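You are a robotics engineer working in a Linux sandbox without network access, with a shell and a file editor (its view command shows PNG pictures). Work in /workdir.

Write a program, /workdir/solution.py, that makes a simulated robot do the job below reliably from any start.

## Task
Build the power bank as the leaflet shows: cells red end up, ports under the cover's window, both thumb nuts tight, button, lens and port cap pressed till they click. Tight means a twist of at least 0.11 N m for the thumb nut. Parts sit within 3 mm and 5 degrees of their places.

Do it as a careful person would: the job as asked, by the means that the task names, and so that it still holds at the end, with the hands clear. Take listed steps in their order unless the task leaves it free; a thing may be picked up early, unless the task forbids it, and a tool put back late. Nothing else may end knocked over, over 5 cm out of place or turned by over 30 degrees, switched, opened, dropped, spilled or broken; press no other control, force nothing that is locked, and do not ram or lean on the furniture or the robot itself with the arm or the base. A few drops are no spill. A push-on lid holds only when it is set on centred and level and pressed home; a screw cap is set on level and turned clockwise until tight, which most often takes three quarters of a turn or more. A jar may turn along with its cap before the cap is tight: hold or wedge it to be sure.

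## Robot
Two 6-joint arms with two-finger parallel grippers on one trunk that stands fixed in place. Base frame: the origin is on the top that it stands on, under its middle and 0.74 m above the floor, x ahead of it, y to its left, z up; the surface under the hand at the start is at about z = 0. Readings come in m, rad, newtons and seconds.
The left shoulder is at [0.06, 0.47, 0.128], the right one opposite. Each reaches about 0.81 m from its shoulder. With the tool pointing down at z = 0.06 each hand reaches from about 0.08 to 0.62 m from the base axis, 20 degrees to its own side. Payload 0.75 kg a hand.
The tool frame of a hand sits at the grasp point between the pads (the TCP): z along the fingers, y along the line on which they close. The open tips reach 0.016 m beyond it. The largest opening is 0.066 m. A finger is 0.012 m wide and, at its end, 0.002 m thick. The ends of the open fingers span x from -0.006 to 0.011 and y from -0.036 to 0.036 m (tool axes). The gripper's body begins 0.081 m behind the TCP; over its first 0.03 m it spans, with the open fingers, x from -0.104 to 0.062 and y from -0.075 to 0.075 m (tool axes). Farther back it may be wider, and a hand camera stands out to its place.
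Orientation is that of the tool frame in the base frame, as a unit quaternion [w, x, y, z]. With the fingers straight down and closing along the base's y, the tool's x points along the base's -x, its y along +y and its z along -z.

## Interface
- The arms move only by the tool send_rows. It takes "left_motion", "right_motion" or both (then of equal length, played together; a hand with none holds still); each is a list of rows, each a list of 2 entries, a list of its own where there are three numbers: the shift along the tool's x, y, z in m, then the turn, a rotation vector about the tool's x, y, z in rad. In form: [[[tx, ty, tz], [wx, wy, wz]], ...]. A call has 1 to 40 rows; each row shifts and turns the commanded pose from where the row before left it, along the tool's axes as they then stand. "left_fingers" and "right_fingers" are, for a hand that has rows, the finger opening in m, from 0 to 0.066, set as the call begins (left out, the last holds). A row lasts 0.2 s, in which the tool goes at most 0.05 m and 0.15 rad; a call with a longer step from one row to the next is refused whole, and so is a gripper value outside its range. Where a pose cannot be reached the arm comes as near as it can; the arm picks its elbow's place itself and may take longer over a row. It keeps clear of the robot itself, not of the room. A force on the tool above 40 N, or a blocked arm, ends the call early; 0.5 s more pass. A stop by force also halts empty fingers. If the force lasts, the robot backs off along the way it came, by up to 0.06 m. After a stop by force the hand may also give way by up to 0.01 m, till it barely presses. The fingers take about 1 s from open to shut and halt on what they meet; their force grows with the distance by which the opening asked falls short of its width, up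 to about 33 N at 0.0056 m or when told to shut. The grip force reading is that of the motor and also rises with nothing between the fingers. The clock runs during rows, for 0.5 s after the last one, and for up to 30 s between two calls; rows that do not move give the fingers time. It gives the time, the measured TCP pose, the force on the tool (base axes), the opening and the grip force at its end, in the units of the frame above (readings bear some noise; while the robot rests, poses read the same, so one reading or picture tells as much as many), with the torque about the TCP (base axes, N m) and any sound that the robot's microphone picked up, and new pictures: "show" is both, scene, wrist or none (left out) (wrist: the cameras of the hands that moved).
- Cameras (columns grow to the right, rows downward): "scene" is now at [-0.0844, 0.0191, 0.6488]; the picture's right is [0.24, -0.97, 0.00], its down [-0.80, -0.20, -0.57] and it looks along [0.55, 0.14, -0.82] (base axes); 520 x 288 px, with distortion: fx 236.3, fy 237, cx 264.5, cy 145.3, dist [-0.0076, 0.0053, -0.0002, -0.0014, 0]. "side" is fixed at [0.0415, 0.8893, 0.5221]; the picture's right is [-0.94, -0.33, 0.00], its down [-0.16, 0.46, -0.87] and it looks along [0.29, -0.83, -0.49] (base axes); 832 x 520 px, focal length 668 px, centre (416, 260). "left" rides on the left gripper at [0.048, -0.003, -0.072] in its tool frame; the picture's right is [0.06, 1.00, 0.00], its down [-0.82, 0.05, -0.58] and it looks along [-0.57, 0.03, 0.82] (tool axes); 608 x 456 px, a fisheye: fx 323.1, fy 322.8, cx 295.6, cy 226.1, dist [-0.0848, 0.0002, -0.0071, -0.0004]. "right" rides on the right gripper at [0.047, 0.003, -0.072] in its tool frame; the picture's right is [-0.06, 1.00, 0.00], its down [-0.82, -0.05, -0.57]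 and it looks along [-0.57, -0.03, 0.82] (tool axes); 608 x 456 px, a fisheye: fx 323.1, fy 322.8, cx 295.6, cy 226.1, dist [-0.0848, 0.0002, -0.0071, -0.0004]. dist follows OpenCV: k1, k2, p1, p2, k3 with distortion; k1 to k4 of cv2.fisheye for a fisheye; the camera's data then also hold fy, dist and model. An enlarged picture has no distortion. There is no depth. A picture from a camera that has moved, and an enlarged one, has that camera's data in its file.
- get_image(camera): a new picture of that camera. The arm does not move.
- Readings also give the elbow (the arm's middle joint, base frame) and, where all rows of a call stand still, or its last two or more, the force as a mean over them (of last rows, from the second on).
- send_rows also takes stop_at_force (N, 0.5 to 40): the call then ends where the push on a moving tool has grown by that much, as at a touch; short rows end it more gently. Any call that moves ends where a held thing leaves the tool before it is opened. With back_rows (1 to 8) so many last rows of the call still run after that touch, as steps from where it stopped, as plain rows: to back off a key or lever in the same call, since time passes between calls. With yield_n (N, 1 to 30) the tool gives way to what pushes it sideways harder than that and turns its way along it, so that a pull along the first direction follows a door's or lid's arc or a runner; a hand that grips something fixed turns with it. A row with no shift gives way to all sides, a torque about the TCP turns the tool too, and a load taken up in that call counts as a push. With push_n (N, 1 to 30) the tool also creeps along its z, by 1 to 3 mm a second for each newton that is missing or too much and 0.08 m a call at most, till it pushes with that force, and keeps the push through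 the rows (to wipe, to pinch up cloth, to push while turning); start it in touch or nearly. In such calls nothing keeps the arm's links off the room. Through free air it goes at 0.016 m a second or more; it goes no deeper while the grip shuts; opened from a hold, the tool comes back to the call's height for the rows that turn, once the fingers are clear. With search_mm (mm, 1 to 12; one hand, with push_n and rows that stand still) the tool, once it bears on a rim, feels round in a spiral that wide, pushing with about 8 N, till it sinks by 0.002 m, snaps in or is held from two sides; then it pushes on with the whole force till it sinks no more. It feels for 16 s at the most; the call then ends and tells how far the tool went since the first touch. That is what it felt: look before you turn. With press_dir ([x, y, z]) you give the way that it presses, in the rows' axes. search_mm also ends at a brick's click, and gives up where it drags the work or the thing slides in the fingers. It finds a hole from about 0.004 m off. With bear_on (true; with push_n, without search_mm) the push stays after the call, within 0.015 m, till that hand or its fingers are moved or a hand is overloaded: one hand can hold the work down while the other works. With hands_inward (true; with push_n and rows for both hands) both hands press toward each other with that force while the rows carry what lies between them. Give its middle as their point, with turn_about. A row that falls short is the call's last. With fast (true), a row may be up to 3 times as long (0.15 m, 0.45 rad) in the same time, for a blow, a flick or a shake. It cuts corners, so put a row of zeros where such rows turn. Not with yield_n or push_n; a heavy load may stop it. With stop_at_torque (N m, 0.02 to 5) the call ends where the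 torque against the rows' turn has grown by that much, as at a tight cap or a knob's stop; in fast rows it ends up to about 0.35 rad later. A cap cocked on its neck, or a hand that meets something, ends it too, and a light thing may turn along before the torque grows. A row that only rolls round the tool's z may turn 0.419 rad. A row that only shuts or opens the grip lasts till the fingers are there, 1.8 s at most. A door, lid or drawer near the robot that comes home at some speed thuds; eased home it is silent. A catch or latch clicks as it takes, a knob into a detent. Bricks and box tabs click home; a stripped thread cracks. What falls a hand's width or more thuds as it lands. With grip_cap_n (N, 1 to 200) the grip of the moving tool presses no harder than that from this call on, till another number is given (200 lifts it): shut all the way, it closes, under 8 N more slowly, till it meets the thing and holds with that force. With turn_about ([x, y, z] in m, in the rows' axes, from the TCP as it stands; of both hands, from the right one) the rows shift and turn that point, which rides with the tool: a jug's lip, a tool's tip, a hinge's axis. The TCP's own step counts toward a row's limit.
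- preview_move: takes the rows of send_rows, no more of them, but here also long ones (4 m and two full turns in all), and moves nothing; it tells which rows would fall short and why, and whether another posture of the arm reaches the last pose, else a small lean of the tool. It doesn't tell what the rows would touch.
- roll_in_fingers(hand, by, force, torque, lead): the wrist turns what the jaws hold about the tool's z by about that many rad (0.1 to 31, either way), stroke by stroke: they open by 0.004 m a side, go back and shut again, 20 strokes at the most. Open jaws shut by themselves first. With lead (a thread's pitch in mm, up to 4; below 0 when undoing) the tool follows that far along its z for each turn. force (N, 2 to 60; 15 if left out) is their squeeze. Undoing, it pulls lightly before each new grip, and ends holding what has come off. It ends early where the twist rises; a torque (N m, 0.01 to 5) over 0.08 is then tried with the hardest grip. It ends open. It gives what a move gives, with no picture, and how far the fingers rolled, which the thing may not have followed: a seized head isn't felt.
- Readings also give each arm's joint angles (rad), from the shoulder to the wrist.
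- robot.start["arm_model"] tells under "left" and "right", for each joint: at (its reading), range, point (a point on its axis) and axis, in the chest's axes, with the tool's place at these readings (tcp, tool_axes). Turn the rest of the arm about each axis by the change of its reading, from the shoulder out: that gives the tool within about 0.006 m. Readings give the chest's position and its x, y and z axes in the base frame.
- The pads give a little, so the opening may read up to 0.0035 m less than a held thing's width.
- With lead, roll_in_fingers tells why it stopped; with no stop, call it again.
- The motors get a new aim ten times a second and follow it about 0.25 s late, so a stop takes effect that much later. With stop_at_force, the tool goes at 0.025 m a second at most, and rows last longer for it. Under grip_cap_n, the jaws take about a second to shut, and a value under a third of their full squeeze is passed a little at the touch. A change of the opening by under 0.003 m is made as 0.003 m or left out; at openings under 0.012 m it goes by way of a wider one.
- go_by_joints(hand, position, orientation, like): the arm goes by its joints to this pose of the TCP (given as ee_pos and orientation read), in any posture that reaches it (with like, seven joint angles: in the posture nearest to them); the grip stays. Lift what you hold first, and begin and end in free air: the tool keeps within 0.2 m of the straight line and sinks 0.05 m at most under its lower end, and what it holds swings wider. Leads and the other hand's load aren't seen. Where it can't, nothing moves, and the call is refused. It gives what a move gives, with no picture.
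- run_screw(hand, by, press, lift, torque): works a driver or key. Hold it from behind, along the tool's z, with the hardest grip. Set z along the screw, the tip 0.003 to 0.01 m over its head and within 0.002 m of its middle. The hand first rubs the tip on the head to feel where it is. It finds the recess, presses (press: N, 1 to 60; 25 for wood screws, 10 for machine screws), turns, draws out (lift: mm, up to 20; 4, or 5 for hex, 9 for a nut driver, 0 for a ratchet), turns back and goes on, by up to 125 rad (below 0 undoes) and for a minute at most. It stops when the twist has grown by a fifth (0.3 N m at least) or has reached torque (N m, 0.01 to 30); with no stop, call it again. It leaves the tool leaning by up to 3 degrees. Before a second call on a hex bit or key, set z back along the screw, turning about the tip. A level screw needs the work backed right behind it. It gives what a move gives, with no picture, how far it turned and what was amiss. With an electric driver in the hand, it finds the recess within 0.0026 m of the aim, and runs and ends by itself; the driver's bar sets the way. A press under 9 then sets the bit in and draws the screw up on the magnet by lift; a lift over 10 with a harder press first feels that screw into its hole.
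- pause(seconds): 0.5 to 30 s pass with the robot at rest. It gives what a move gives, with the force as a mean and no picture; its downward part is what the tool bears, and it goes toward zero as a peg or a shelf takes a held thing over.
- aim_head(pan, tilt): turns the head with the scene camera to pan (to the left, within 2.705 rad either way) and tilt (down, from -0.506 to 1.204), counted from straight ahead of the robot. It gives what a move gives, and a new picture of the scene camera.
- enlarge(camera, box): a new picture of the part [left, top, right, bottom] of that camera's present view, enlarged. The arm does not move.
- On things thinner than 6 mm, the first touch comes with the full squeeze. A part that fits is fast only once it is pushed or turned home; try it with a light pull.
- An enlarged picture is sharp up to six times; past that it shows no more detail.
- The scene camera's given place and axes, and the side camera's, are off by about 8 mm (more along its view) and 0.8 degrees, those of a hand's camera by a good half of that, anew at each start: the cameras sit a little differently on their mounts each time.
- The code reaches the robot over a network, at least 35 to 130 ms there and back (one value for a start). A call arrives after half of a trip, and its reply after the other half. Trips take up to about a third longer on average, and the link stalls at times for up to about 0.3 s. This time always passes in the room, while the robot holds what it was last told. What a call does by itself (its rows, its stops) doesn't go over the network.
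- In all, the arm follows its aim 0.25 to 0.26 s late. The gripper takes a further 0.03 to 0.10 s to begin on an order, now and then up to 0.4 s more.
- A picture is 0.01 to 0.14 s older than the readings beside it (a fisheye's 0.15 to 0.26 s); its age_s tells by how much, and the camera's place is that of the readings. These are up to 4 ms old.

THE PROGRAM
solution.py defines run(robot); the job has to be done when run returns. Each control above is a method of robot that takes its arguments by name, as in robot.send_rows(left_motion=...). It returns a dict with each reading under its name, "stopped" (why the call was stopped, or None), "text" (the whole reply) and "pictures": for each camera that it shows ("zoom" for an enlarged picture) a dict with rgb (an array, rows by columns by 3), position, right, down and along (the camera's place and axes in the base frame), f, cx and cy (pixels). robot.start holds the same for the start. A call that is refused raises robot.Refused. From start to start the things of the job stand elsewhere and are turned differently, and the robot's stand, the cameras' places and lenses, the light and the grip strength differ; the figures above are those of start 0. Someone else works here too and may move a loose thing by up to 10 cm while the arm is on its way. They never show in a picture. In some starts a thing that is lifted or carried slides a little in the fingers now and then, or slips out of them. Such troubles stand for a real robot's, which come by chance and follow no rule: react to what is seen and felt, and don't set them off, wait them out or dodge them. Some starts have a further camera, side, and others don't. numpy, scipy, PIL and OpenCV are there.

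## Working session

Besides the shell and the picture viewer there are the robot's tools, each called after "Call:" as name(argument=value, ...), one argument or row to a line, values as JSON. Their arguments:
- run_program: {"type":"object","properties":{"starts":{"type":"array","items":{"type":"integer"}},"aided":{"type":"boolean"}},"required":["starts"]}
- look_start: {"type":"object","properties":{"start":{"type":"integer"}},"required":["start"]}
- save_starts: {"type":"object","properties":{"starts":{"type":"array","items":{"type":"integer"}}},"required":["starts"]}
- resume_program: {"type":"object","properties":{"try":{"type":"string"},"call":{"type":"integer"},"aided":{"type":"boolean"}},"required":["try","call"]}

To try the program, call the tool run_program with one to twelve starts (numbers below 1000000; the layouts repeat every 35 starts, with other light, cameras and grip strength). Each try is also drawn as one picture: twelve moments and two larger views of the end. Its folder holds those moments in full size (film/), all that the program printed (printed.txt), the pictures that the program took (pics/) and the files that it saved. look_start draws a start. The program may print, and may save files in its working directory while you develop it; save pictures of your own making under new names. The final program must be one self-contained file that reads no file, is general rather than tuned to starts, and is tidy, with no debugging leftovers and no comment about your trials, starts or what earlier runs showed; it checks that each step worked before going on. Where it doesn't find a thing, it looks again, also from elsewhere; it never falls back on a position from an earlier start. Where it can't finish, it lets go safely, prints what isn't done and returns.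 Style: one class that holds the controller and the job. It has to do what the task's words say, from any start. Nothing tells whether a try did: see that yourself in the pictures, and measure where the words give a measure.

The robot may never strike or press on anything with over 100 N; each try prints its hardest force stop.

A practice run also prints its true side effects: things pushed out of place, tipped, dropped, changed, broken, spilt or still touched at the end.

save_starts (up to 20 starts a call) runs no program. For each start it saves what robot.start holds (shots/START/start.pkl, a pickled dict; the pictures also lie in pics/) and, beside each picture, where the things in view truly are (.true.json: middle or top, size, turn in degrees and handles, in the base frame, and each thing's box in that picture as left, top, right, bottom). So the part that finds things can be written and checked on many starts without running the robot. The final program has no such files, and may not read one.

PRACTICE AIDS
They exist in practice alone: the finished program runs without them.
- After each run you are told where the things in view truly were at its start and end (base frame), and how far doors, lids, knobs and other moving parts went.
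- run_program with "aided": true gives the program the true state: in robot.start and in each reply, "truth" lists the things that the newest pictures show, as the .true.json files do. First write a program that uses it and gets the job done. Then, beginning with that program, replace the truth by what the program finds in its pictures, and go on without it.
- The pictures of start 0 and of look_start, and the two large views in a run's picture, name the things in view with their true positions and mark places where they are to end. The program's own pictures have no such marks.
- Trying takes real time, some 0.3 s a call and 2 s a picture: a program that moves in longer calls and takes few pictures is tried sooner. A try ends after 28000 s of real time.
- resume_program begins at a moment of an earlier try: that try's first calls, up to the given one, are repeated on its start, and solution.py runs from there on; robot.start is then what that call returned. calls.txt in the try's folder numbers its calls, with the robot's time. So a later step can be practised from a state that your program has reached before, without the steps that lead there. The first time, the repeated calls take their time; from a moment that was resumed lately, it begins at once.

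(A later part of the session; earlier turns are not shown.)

```bash
cd /workdir; ls; ls dev src runs; wc -l src/*.py dev/*.py; cat solution.py
```

```text
dev
pics
runs
shots
solution.py
src
start0
tmp
dev:
__pycache__
ba.py
ba2.py
ba3.py
build.py
fv.py
geo.py
harness.py
k2.py
kin0.py
kin1.py
lg.sh
lib0.py
main.py
mont.py
off.py
t1.py
t10.py
t11.py
t12.py
t13.py
t14.py
t15.py
t2.py
t3.py
t4.py
t5.py
t6.py
t7.py
t8.py
t9.py
vis0.py

runs:
003_start0
004_start0
005_start0
005_start1
006_start0
007_start0
007_start1
008_start0
008_start24
009_start0
009_start24
010_start0
011_start0
012_start0
013_start0
014_start0
014_start1
015_start0
015_start1
016_start0
017_start0
018_start0
019_start0

src:
a_geom.py
b_kit.py
c_ctl.py
d_hand.py
   373 src/a_geom.py
   175 src/b_kit.py
   296 src/c_ctl.py
   199 src/d_hand.py
    48 dev/ba.py
    44 dev/ba2.py
    53 dev/ba3.py
     2 dev/build.py
     7 dev/fv.py
    34 dev/geo.py
    80 dev/harness.py
    41 dev/k2.py
    37 dev/kin0.py
    26 dev/kin1.py
    43 dev/lib0.py
  1043 dev/main.py
    15 dev/mont.py
    40 dev/off.py
    10 dev/t1.py
    26 dev/t10.py
     9 dev/t11.py
    28 dev/t12.py
    14 dev/t13.py
    23 dev/t14.py
    17 dev/t15.py
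    19 dev/t2.py
     8 dev/t3.py
    16 dev/t4.py
    12 dev/t5.py
    11 dev/t6.py
    10 dev/t7.py
     6 dev/t8.py
     5 dev/t9.py
   100 dev/vis0.py
  2870 total
import sys; sys.path.insert(0,'/workdir/dev')
from harness import *
def job(b):
    L,R=b.left,b.right;b.base=frame(BASE)
    b.inspect(STAGES[9])
    b.park(L)
    relay(b,R,b.parts[13],frame((.251,.01,.008)))
    b.park(R)
    do(b,b.parts[13],10)
    do(b,b.parts[14],11)
    b.checkpoint('spacers')
    do(b,b.parts[10],12)
    b.checkpoint('board')
    do(b,b.parts[12],13)
    b.checkpoint('case')
    do(b,b.parts[11],14,leans=(0,8,-8,16,-16,24))
    b.checkpoint('cover')
    peek(b,L,(.308,.17,.08),(.03,.06,.04),-20,40,.22)
def run(robot): go(robot,job,'/workdir/runs/016_start0/ck_plate.pkl')
```

```bash
cd /workdir; cat src/a_geom.py
```

```text
"""Builds the power bank of the leaflet with two soft arms and their hand cameras.

All places are in the frame of the kit's mat (z up, the long sides along y). The
head camera finds the mat roughly; each hand camera then calibrates its own arm
against the mat. Every part is found by its colour and measured by fitting its
edges, once where it lies and once more in the hand.
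"""
from types import SimpleNamespace

import cv2
import numpy as np
from scipy.spatial.transform import Rotation

MM = 0.001
DEG = np.pi / 180

# ---------------------------------------------------------------- frames


def frame(place=(0, 0, 0), turn=(0, 0, 0)):
    """A rigid transform from a place and a rotation vector."""
    pose = np.eye(4)
    pose[:3, :3] = cv2.Rodrigues(np.array(turn, float))[0]
    pose[:3, 3] = place
    return pose


def shifted(pose, x=0.0, y=0.0, z=0.0):
    return frame((x, y, z)) @ pose


def inverse(pose):
    out = np.eye(4)
    out[:3, :3] = pose[:3, :3].T
    out[:3, 3] = -out[:3, :3] @ pose[:3, 3]
    return out


def turn_of(pose):
    return Rotation.from_matrix(pose[:3, :3]).as_rotvec()


def yaw_of(pose):
    return np.arctan2(pose[1, 0] - pose[0, 1], pose[0, 0] + pose[1, 1])


def gap(start, end):
    """The shift and the turn from one pose to another, in the axes they are given in."""
    return np.r_[end[:3, 3] - start[:3, 3], turn_of(end[:3, :3] @ start[:3, :3].T)]


def step(start, end):
    """The same in the axes of the first pose."""
    return gap(np.eye(4), inverse(start) @ end)


def between(start, end, part):
    shift, turn = np.split(gap(start, end) * part, 2)
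    pose = frame(turn=turn) @ start
    pose[:3, 3] = start[:3, 3] + shift
    return pose


def carried(pose, points):
    return np.asarray(points) @ pose[:3, :3].T + pose[:3, 3]


def slopes(function, values):
    """The pose that a function gives and its derivative by each of the values."""
    pose = function(values)
    columns = [gap(pose, function(values + 1e-6 * unit)) for unit in np.eye(len(values))]
    return pose, np.array(columns).T / 1e-6


def tool_pose(place, yaw, lean=0.0, tip=0.0):
    """Fingers down. At yaw 0 the camera is on the -x side; a lean lowers it."""
    return frame(place, (0, 0, yaw)) @ frame(turn=(0, np.pi - lean, 0)) @ frame(turn=(tip, 0, 0))


# ---------------------------------------------------------------- the arms

SHOULDER = np.array([0.06, 0.47, 0.1268])
UPPER_ARM = (0.05955, 0.0, 0.3)
FOREARM, HAND = 0.3, 0.1985
JOINT_LOW = np.array([-2.9, -1.7, 0.25, -2.0, 0.25, -2.95])
JOINT_HIGH = np.array([2.9, 1.15, 3.0, 2.0, 2.15, 2.95])
OPEN = 0.066
PAD = np.array([0.0025, 0.0, 0.011])      # where the fingers touch what they hold, in the tool frame
HAND_CORNERS = np.array([(x, y, z) for xs, ys, z in (((0.03, 0.064), 0.02, -0.068), ((-0.104, 0.062), 0.075, -0.081))
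                         for x in xs for y in (ys, -ys)])


def forward(side, q):
    pose = frame(SHOULDER * (1, side, 1), (0, 0, -side * q[0])) @ frame(turn=(0, q[1], 0))
    pose = pose @ frame(UPPER_ARM, (0, q[2], 0)) @ frame((0, 0, FOREARM), (0, 0, -side * q[3]))
    return pose @ frame(turn=(0, q[4], 0)) @ frame((0, 0, HAND), (0, 0, -side * q[5]))


def joints_for(side, pose):
    wrist = pose[:3, 3] - HAND * pose[:3, 2] - SHOULDER * (1, side, 1)
    upper, kink = np.linalg.norm(UPPER_ARM), np.arctan2(UPPER_ARM[0], UPPER_ARM[2])
    bend = np.arccos(np.clip((wrist @ wrist - upper ** 2 - FOREARM ** 2) / (2 * upper * FOREARM), -1, 1))
    heading = np.arctan2(wrist[1], wrist[0])
    shoulder = (np.arctan2(np.hypot(wrist[0], wrist[1]), wrist[2]) - kink
                - np.arctan2(FOREARM * np.sin(bend), upper + FOREARM * np.cos(bend)))
    forearm = frame(turn=(0, 0, heading)) @ frame(turn=(0, shoulder + bend + kink, 0))
    rest = forearm[:3, :3].T @ pose[:3, :3]
    return np.array([-side * heading, shoulder, bend + kink, -side * np.arctan2(rest[1, 2], rest[0, 2]),
                     np.arccos(np.clip(rest[2, 2], -1, 1)), -side * np.arctan2(rest[2, 1], -rest[2, 0])])


def friction_lag(side, q, way):
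    """How far each joint stays behind its aim after moving the given way (-1, 0 or 1)."""
    radius = np.linalg.norm((forward(side, q)[:3, 3] - SHOULDER * (1, side, 1))[:2])
    width = np.array([0.003, 0.003 + 0.038 * radius, 0.008, 0.0025, 0.004, 0.0035])
    return way * width - (0, 0.052 * radius, 0.007, 0, 0, 0)


def finger_points(opening):
    """The corners of the two fingers, in the tool frame."""
    corners = np.array([(x, y, z) for z, xs, ys in ((16.5, (-4.5, 9.5), (0, 2.8)),
                                                    (-28, (-24, 25), (2.5, 22)),
                                                    (-50, (-29, 30), (3.5, 27)))
                        for x in xs for y in ys]) * MM + (0, opening / 2, 0)
    return corners, corners * (1, -1, 1)


def hand_distance(points, narrowest, widest):
    """How far points in the tool frame are from the hand, as its fingers go between two openings."""
    x, y, back = points[:, 0], np.abs(points[:, 1]), 0.0165 - points[:, 2]
    fingers = np.max([-back, 0.92 * (np.abs(x - PAD[0]) - 0.007 - np.minimum(0.42 * back, 0.023)),
                      narrowest / 2 - y, 0.92 * (y - widest / 2 - 0.0028 - 0.43 * back)], axis=0)
    camera = np.max([0.0845 - back, np.abs(x - 0.047) - 0.017, y - 0.02], axis=0)
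    body = np.max([0.0975 - back, np.abs(x + 0.021) - 0.083, y - 0.075], axis=0)
    return np.min([fingers, camera, body], axis=0)


# ---------------------------------------------------------------- cameras


def make_view(picture, pose, hidden=()):
    """A picture with its lens and pose. Hidden holds corner sets, in the camera's frame, of what blocks it."""
    model = picture.get("model")
    view = SimpleNamespace(
        pose=pose, any_step=0.0, model=model, dist=picture.get("dist"), rgb=np.asarray(picture["rgb"], np.uint8),
        focal=np.array([picture["f"], picture.get("fy", picture["f"])]),
        centre=np.array([picture["cx"], picture["cy"]], float))
    view.smooth = cv2.GaussianBlur(view.rgb.astype(np.float32), (0, 0), 0.7)
    view.clear = np.zeros(view.rgb.shape[:2], np.uint8)
    view.clear[3:-3, 3:-3] = 1
    if model == "fisheye":
        rows, columns = np.indices(view.clear.shape)
        view.clear[np.hypot(columns - view.centre[0], rows - view.centre[1]) > 0.92 * view.focal[0]] = 0
    for corners in hidden:
        order = cv2.convexHull((corners[:, :2] / corners[:, 2:]).astype(np.float32), returnPoints=False)[:, 0]
        border = np.linspace(corners[order], corners[np.roll(order, -1)], 8, endpoint=False, axis=1).reshape(-1, 3)
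        cv2.fillPoly(view.clear, [np.clip(pixels(view, border, np.eye(4)), -9999, 9999).astype(np.int32)], 0)
    return view


def given_pose(picture):
    pose = frame(picture["position"])
    axes = np.array([picture["right"], picture["down"], picture["along"]]).T
    pose[:3, :3] = Rotation.from_matrix(axes).as_matrix()
    return pose


def pixels(view, points, pose=None):
    """Where points appear in a view."""
    local = carried(inverse(view.pose if pose is None else pose), points)
    if view.model == "fisheye":
        off_axis = np.maximum(np.hypot(local[..., 0], local[..., 1]), 1e-9)
        angle = np.minimum(np.arctan2(off_axis, local[..., 2]), 1.3)
        flat = local[..., :2] * (angle * np.polyval([*view.dist[::-1], 1], angle ** 2) / off_axis)[..., None]
    else:
        flat = local[..., :2] / np.maximum(local[..., 2:], 1e-3)
        if view.model == "radial":
            flat = flat * np.polyval([*view.dist[1::-1], 1], np.minimum((flat ** 2).sum(-1, keepdims=True), 4))
    return flat * view.focal + view.centre


def sample(image, spots, blend=cv2.INTER_LINEAR):
    grid = spots.reshape(len(spots), -1, 2).astype(np.float32)
    return cv2.remap(image, grid, None, blend).reshape(spots.shape[:-1] + image.shape[2:])


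def in_sight(view, spots):
    return sample(view.clear, spots, cv2.INTER_NEAREST) > 0


# ---------------------------------------------------------------- edges
# An edge sample is a row of twelve: its place, its direction, the way to the inside,
# and the colour by which the inside exceeds the outside.

BRIGHT = np.array([0.33, 0.33, 0.33])
REDDER = np.array([1.0, 0.0, 0.0])
WARM = np.array([0.7, 0.0, -0.7])
RED = np.array([0.7, -0.7, 0.0])
GREEN = np.array([0.0, 0.7, -0.7])
BLACK = np.array([0.0, -0.5, -0.8])
UP = np.array([0.0, 0.0, 1.0])


def edge_rows(places, directions, inward, colour):
    return np.hstack([np.broadcast_to(column, np.shape(places)) for column in (places, directions, inward, colour)])


def circle(radius, count=24, centre=(0, 0)):
    """A plan outline: points and their outward normals."""
    angles = (np.arange(count) + 0.5) * 2 * np.pi / count
    outward = np.c_[np.cos(angles), np.sin(angles), np.zeros(count)]
    return radius * outward + (*centre, 0), outward


def rectangle(half_x, half_y, spacing=3 * MM, centre=(0, 0), corner=1 * MM):
    points, normals = [], []
    for outward, reach, half in (((1, 0), half_x, half_y), ((0, 1), half_y, half_x),
                                 ((-1, 0), half_x, half_y), ((0, -1), half_y, half_x)):
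        for along in np.linspace(corner - half, half - corner, max(2, int(2 * half / spacing))):
            points.append((outward[0] * reach - outward[1] * along, outward[1] * reach + outward[0] * along, 0))
            normals.append((*outward, 0))
    return np.array(points) + (*centre, 0), np.array(normals, float)


def rim(outline, height, colour):
    points, outward = outline
    return edge_rows(points + height * UP, np.cross(UP, outward), -outward, colour)


def silhouette(outline, bottom, top, colour, eye, fillet=0.0):
    """The upper and lower border of an upright prism with rounded edges, as the eye sees it."""
    points, outward = outline
    out, borders = ((eye - points) * outward).sum(1), []
    for height, way in ((top, 1), (bottom, -1)):
        over = way * (eye[2] - height)
        slant = np.arctan2(np.abs(out), abs(over))[:, None]
        edges = rim(outline, height, colour)
        edges[:, :3] += fillet * ((np.cos(slant) - 1) * outward + way * (np.sin(slant) - 1) * UP)
        borders.append(edges[(out > 0) != (over > 0)])
    return np.vstack(borders)


def flanks(radius, bottom, top, colour, eye, count=12, centre=(0, 0)):
    """The two sides of an upright cylinder, as the eye sees them."""
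    toward = eye[:2] - centre
    distance = np.linalg.norm(toward)
    if distance < 1.5 * radius:
        return np.zeros((0, 12))
    angles = np.arctan2(toward[1], toward[0]) + np.arccos(radius / distance) * np.repeat((1, -1), count)
    outward = np.c_[np.cos(angles), np.sin(angles), 0 * angles]
    heights = np.tile(np.linspace(bottom, top, count), 2)[:, None]
    return edge_rows(radius * outward + (*centre, 0) + heights * UP, UP, -outward, colour)


def cylinder(radius, bottom, top, colour, eye, fillet=0.0, centre=(0, 0)):
    count = int(np.clip((top - bottom) / (1.5 * MM), 3, 20))
    return np.vstack([silhouette(circle(radius, 32, centre), bottom, top, colour, eye, fillet),
                      flanks(radius, bottom + MM, top - MM, colour, eye, count, centre)])


def block(half_x, half_y, bottom, top, colour, eye, rounding=0.2 * MM):
    """The outline of an upright block with rounded corners, as the eye sees it."""
    edges = [silhouette(rectangle(half_x, half_y, corner=rounding + MM), bottom, top, colour, eye)]
    for corner in ((1, 1), (1, -1), (-1, 1), (-1, -1)):
        sides = flanks(rounding, bottom + MM, top - MM, colour, eye, int((top - bottom) / (3 * MM)),
                       (np.array([half_x, half_y]) - rounding) * corner)
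        edges.append(sides[np.all(sides[:, 6:8] * corner < 0, axis=1)])
    return np.vstack(edges)


def placed(pose, edges):
    turn = pose[:3, :3].T
    return np.hstack([carried(pose, edges[:, :3]), edges[:, 3:6] @ turn, edges[:, 6:9] @ turn, edges[:, 9:]])


def edges_in(view, model, pose):
    """The model's samples that the view shows, with their pixels and their inward normals there."""
    camera = inverse(pose) @ view.pose
    edges = model(camera[:3, 3])
    spots = pixels(view, edges[:, :3], camera)
    seen = in_sight(view, spots) & ((edges[:, :3] - camera[:3, 3]) @ camera[:3, 2] > 0.02)
    edges, spots = edges[seen], spots[seen]
    along = pixels(view, edges[:, :3] + 1e-4 * edges[:, 3:6], camera) - spots
    inward = pixels(view, edges[:, :3] + 1e-4 * edges[:, 6:9], camera) - spots
    normals = along[:, ::-1] * (1, -1) / (np.linalg.norm(along, axis=1, keepdims=True) + 1e-12)
    return edges, spots, normals * np.sign((normals * inward).sum(1, keepdims=True))


def nearest_steps(view, edges, spots, normals, reach):
    """For each sample, how far along its normal the picture has its colour step, and whether it has one."""
    offsets = np.arange(-np.ceil(reach) - 1.5, np.ceil(reach) + 1.6, 0.5)
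    lines = spots[:, None] + offsets[:, None] * normals[:, None]
    profile = sample(view.smooth, lines)
    change, offsets = profile[:, 4:] - profile[:, :-4], offsets[2:-2]
    rise = np.maximum((change * edges[:, None, 9:]).sum(2), view.any_step * np.linalg.norm(change, axis=2))
    weighted = np.sqrt(np.maximum(rise, 0)) * np.exp(-0.3 * (offsets / reach) ** 2)
    peak = (rise[:, 1:-1] >= rise[:, :-2]) & (rise[:, 1:-1] >= rise[:, 2:])
    best = np.argmax(weighted[:, 1:-1] * peak, axis=1) + 1
    each = np.arange(len(edges))
    before, top, after = rise[each, best - 1], rise[each, best], rise[each, best + 1]
    found = peak[each, best - 1] & (top > 5)
    return offsets[best] + 0.25 * (before - after) / np.minimum(before - 2 * top + after, -1e-6), found


def fit(views, model, pose, spread, reach):
    """Fits a model's pose to the views, from a pose that is off by about spread (six, in its own axes).

    Reach is how far off the edges may be at first. Gives the pose, the information that the
    pictures hold about it, and the share of the model's samples that have an edge.
    """
    first, prior = pose, np.diag(np.asarray(spread, float) ** -2)
    information, share = np.zeros((6, 6)), 0.0
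    for narrowing in (1, 0.7, 0.45, 0.3, 0.15, 0.05, 0):
        rows, misses, widths, total = [], [], [], 0
        for view in views:
            edges, spots, normals = edges_in(view, model, pose)
            if not len(edges):
                continue
            camera = inverse(pose) @ view.pose
            scale = view.focal[0] / np.median(np.linalg.norm(edges[:, :3] - camera[:3, 3], axis=1))
            width = 1.5 + scale * (0.15 * MM + narrowing * reach)
            miss, found = nearest_steps(view, edges, spots, normals, width)
            moved = pixels(view, edges[:, None, :3] + 1e-5 * np.eye(3), camera) - spots[:, None]
            slope = (moved * normals[:, None]).sum(2) / 1e-5
            rows.append(np.c_[slope, np.cross(edges[:, :3], slope)][found])
            misses.append(miss[found])
            widths.append(np.full(found.sum(), width))
            total += len(edges)
        if total < 6:
            return SimpleNamespace(pose=first, information=information, share=0.0, count=total)
        rows, misses, widths = np.vstack(rows), np.concatenate(misses), np.concatenate(widths)
        change, so_far = np.zeros(6), step(first, pose)
        for _ in range(4):
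            weights = 1 / (1 + (4 * (misses - rows @ change) / widths) ** 2) / (0.3 * widths) ** 2
            information = rows.T @ (rows * weights[:, None])
            change = np.linalg.solve(information + prior, rows.T @ (weights * misses) - prior @ so_far)
        pose = pose @ frame(change[:3], change[3:])
        share = (np.abs(misses - rows @ change) < 0.4 * widths).sum() / total
    return SimpleNamespace(pose=pose, information=information, share=share, count=total)


def scan(view, model, poses, reach, count=4):
    """Slides each pose over the table by up to reach and gives the poses whose edges match best."""
    distance = np.linalg.norm(poses[0][:3, 3] - view.pose[:3, 3])
    pitch = max(1.5 * distance / view.focal[0], reach / 18)
    blur = pitch * view.focal[0] / distance
    image = cv2.GaussianBlur(view.smooth, (0, 0), 0.7 * blur)
    axis = np.arange(-np.ceil(reach / pitch), np.ceil(reach / pitch) + 1) * pitch
    shifts = np.array([(x, y, 0) for x in axis for y in axis])
    ranked = []
    for pose in poses:
        edges, _, normals = edges_in(view, model, pose)
        thin = slice(None, None, 1 + len(edges) // 250)
        edges, normals = placed(pose, edges[thin]), normals[thin]
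        if len(edges) < 6:
            continue
        spots = pixels(view, edges[:, None, :3] + shifts)
        across = 1.2 * blur * normals[:, None]
        rise = ((sample(image, spots + across) - sample(image, spots - across)) * edges[:, None, 9:]).sum(2)
        score = (np.tanh(rise / 25) * in_sight(view, spots)).mean(0).reshape(len(axis), -1).astype(np.float32)
        for index in np.flatnonzero(score == cv2.dilate(score, np.ones((5, 5)))):
            ranked.append((score.flat[index], shifted(pose, *shifts[index])))
    return [pose for _, pose in sorted(ranked, key=lambda entry: -entry[0])[:count]]


def plan_view(view, height, low, high, grain):
    """The view as a map of the plane at that height: its colours, where it shows the plane, and each pixel's place."""
    xs, ys = np.meshgrid(np.arange(low[0], high[0], grain), np.arange(low[1], high[1], grain), indexing="ij")
    places = np.dstack([xs, ys, np.full_like(xs, height)])
    spots = pixels(view, places)
    ahead = (places - view.pose[:3, 3]) @ view.pose[:3, 2] > 0.02
    return sample(view.smooth, spots), in_sight(view, spots) & ahead, places
```

```bash
cd /workdir; cat src/b_kit.py
```

```text
# ---------------------------------------------------------------- the kit
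# A part's frame lies in the middle of its underside, with z up and y along its length.

MAT_LOW, MAT_HIGH, MAT_TOP = np.array([0.208, -0.140]), np.array([0.478, 0.480]), 0.008
BASE = np.array([0.308, 0.170, 0.016])            # the middle of the base plate's top
RODS = ((0, 0.052), (0, -0.052))                  # from the middle of any part of the stack
ROD_TOP = 0.123
HOLES = [(x * 0.0106, y * 0.0106) for x in (1, -1) for y in (-3, -1, 1, 3)]
WINDOW, BUTTON_POST, LENS_POST = (0, 0.018), (0, -0.012), (0, -0.030)
RESTS = {"plate": (0.251, 0.010, 0.020), "board": (0.331, 0.010, 0.020), "cover": (0.418, 0.010, 0.020)}
SOCKETS = [(x, y) for x in (0.248, 0.300) for y in (0.29, 0.34, 0.39, 0.44)]
PINS = [(x, -0.092) for x in (0.243, 0.288, 0.333, 0.378)]


def cage_edges(eye):
    return np.vstack([block(23 * MM, 44 * MM, 0, 40 * MM, REDDER, eye)]
                     + [rim(circle(9.4 * MM, 14, hole), 40 * MM, -BRIGHT) for hole in HOLES])


def cell_edges(eye):
    edges = [cylinder(9 * MM, 0, 64.2 * MM, GREEN, eye, 1 * MM)]
    if eye[2] > 70 * MM:
        edges += [rim(circle(7 * MM), 64.2 * MM, RED), silhouette(circle(3.6 * MM, 16), 64.2 * MM, 65 * MM, -RED, eye)]
    return np.vstack(edges)


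def plate_edges(eye):
    return np.vstack([silhouette(rectangle(22 * MM, 57 * MM), 0, 4 * MM, WARM, eye)]
                     + [rim(rectangle(4.1 * MM, 38.15 * MM, centre=(x, 0)), 4 * MM, -WARM) for x in (-0.0106, 0.0106)]
                     + [rim(circle(2.45 * MM, 10, rod), 4 * MM, -REDDER) for rod in RODS])


def spacer_edges(eye):
    edges, end = [cylinder(6 * MM, 0, 11.6 * MM, REDDER, eye, 0.3 * MM)], np.sign(eye[2])
    if abs(eye[2]) > 0.7 * np.hypot(*eye[:2]):
        edges.append(rim(circle(2.3 * MM, 16), (5.8 + 4.9 * end) * MM, -BRIGHT))
    return np.vstack(edges)


def board_edges(eye):
    chips = (((14.1, -7.2), (5.4, 5.4), 5.6), ((0.2, -12.3), (3.9, 3.9), 7.2), ((-13.7, -23.3), (4.05, 5.05), 2.6))
    return np.vstack([silhouette(rectangle(*np.multiply(half, MM), 1.3 * MM, np.multiply(centre, MM)),
                                 1.6 * MM, top * MM, BLACK, eye) for centre, half, top in chips]
                     + [rim(rectangle(7.1 * MM, 2.7 * MM, 1.3 * MM, (0, y)), 11.5 * MM, REDDER) for y in (0.0261, 0.0101)]
                     + [rim(circle(2.45 * MM, 12, rod), 1.6 * MM, -BRIGHT) for rod in RODS])


def case_edges(eye):
    return np.vstack([block(29 * MM, 61 * MM, 0, 92 * MM, WARM, eye, 3 * MM),
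                      rim(rectangle(27 * MM, 59 * MM, corner=3 * MM), 92 * MM, -REDDER)])


def cover_edges(eye):
    return np.vstack([silhouette(rectangle(29 * MM, 61 * MM, corner=2 * MM), 0, 3.5 * MM, BLACK, eye),
                      cylinder(3 * MM, 3.5 * MM, 9 * MM, BRIGHT, eye, 0.5 * MM, BUTTON_POST),
                      cylinder(4.5 * MM, 3.5 * MM, 9 * MM, BRIGHT, eye, 0.5 * MM, LENS_POST)])


def nut_edges(eye):
    edges = [cylinder(8.7 * MM, 2 * MM, 13 * MM, WARM, eye, 0.3 * MM)]
    return np.vstack(edges + [rim(circle(2.3 * MM, 16), 13 * MM, -REDDER)] * int(eye[2] > 25 * MM))


def cap_edges(eye):
    return np.vstack([silhouette(rectangle(11.5 * MM, 18 * MM, 1.5 * MM), 4 * MM, 5.5 * MM, REDDER, eye),
                      rim(rectangle(5.8 * MM, 11.8 * MM, 2 * MM, corner=2 * MM), 14.7 * MM, REDDER)])


def button_edges(eye):
    return cylinder(6.5 * MM, 0, 12 * MM, RED, eye, 1 * MM)


def lens_edges(eye):
    return cylinder(8 * MM, 0, 12 * MM, WARM, eye, 1 * MM)


def rod_edges(eye, rods=RODS):
    """The threaded ends of the rods, with their round tips, in the base's frame."""
    edges, angles = [], np.linspace(0.05, 0.95, 12)[:, None] * np.pi
    for rod in rods:
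        middle = np.array([*rod, ROD_TOP - BASE[2] - 2 * MM])
        sight = (middle - eye) / np.linalg.norm(middle - eye)
        across = np.cross(sight, UP) / np.hypot(*sight[:2])
        outward = np.cos(angles) * across + np.sin(angles) * np.cross(across, sight)
        edges += [edge_rows(middle + 2 * MM * outward, np.cross(sight, outward), -outward, BRIGHT),
                  flanks(2 * MM, middle[2] - 9 * MM, middle[2], BRIGHT, eye, 6, rod)]
    return np.vstack(edges)


def mat_edges(eye):
    """What lies fixed on the mat before the work begins: its border, the base's contacts and rods, the plate."""
    middle, half = (MAT_LOW + MAT_HIGH) / 2, (MAT_HIGH - MAT_LOW) / 2
    border = silhouette(rectangle(*half, 8 * MM, middle, 15 * MM), 0, MAT_TOP, -GREEN, eye, 2 * MM)
    border[border[:, 6] > 0.5, 9:] = (-0.4, -0.5, 0.9)
    dots = np.vstack([rim(circle(5.1 * MM, 12, hole), 0, BRIGHT) for hole in HOLES])
    base = [dots[np.abs(dots[:, 7]) < 0.8]] + [flanks(2 * MM, 0.03, 0.1, WARM, eye - BASE, 16, rod) for rod in RODS]
    return np.vstack([border, placed(frame(BASE), np.vstack(base)),
                      placed(frame(RESTS["plate"]), plate_edges(eye - RESTS["plate"]))])


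def skin(outline, bottom, top, spacing=4 * MM):
    """Points on the sides of an upright prism."""
    return np.vstack([outline[0] + height * UP for height in np.linspace(bottom, top, int((top - bottom) / spacing) + 2)])


def kind(name, edges, size, grip, width=None, squeeze=33, turns=None):
    """A kind of part. Size is a diameter and a height, or three lengths; grip is the height at which the
    fingers take it, and width what they span there; turns is how many times round it looks the same."""
    size, round_part = np.array(size) * MM, len(size) == 2
    outline = circle(size[0] / 2, 20) if round_part else rectangle(*size[:2] / 2, corner=0)
    flips = [frame((0, 0, size[-1]), (0, np.pi, 0))] * (name == "spacer")
    turns = turns or (24 if round_part else 2)
    return SimpleNamespace(
        name=name, edges=edges, round=round_part, height=size[-1], half=size[[0, -2]] / 2, grip=grip * MM,
        width=width * MM if width else size[0], squeeze=squeeze, skin=skin(outline, 0, size[-1]),
        alike=[flip @ frame(turn=(0, 0, 2 * np.pi * turn / turns)) for flip in [np.eye(4)] + flips for turn in range(turns)])


CAGE = kind("cage", cage_edges, (46, 88, 40), 32)
CELL = kind("cell", cell_edges, (18, 65), 59)
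PLATE = kind("plate", plate_edges, (44, 114, 4), 2)
SPACER = kind("spacer", spacer_edges, (12, 11.6), 7.5)
BOARD = kind("board", board_edges, (44, 114, 1.6), 0.8, turns=1)
CASE = kind("case", case_edges, (58, 122, 92), 82, squeeze=15)
COVER = kind("cover", cover_edges, (58, 122, 4), 2.5, turns=1)
NUT = kind("thumb nut", nut_edges, (18, 13), 9)
CAP = kind("port cap", cap_edges, (23, 36, 14.7), 11.5, width=12)
BUTTON = kind("button", button_edges, (13, 12), 7.5)
LENS = kind("lens", lens_edges, (16, 12), 7.5)

# What stands on the mat for good: the rods, the base in its nest, the sockets, rests and pins, and the mat's edge.
FIXTURES = np.vstack(
    [skin(circle(2 * MM, 6, BASE[:2] + rod), BASE[2], ROD_TOP) for rod in RODS]
    + [skin(rectangle(0.04, 0.072, centre=BASE[:2]), MAT_TOP, 0.02)]
    + [skin(circle(0.012, 20, socket), MAT_TOP, 0.024) for socket in SOCKETS]
    + [skin(rectangle(0.013, 0.003, centre=(x, y + end)), MAT_TOP, z) for x, y, z in RESTS.values() for end in (-0.034, 0.034)]
    + [skin(circle(2 * MM, 6, pin), MAT_TOP, 0.017) for pin in PINS]
    + [rectangle(*(MAT_HIGH - MAT_LOW) / 2 - inset, 2 * MM, (MAT_HIGH + MAT_LOW) / 2)[0] + (MAT_TOP - drop) * UP
       for inset, drop in ((0, 2 * MM), (2 * MM, 0))])


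def floor_under(points):
    return MAT_TOP * np.all((points[..., :2] > MAT_LOW) & (points[..., :2] < MAT_HIGH), axis=-1)


def stage(kind, place, height, entry, guide=None, drop=0):
    """A step of the leaflet. Heights are in mm over the base plate: that of the part's underside at the end, and
    where it first meets its guide. Guide gives the edges, in the base's frame, that show past the held part.
    A part with a drop is let go that much above its seat, where the fingers have no room."""
    return SimpleNamespace(kind=kind, seat=frame((*place, height * MM)), entry=(entry - height) * MM, guide=guide, drop=drop * MM)


def hole_guide(hole):
    return lambda eye: rim(circle(9.4 * MM, 40, hole), 40 * MM, -BRIGHT)


def rod_guide(rod):
    return lambda eye: rod_edges(eye, [rod])


def cover_guide(eye):
    cover = frame((0, 0, 92 * MM))
    return placed(cover, cover_edges(eye - cover[:3, 3]))


STAGES = ([stage(CAGE, (0, 0), 0, 5)]
          + [stage(CELL, hole, 0, 40, hole_guide(hole), drop=12) for hole in HOLES]
          + [stage(PLATE, (0, 0), 65, 107)]
          + [stage(SPACER, rod, 69, 107, rod_guide(rod)) for rod in RODS]
          + [stage(BOARD, (0, 0), 80.6, 107), stage(CASE, (0, 0), 0, 82.5), stage(COVER, (0, 0), 92, 107, drop=3)]
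          + [stage(NUT, rod, 96, 107, rod_guide(rod)) for rod in RODS]
          + [stage(CAP, WINDOW, 92, 96, cover_guide), stage(BUTTON, BUTTON_POST, 96, 101, cover_guide),
             stage(LENS, LENS_POST, 96, 101, cover_guide)])
```

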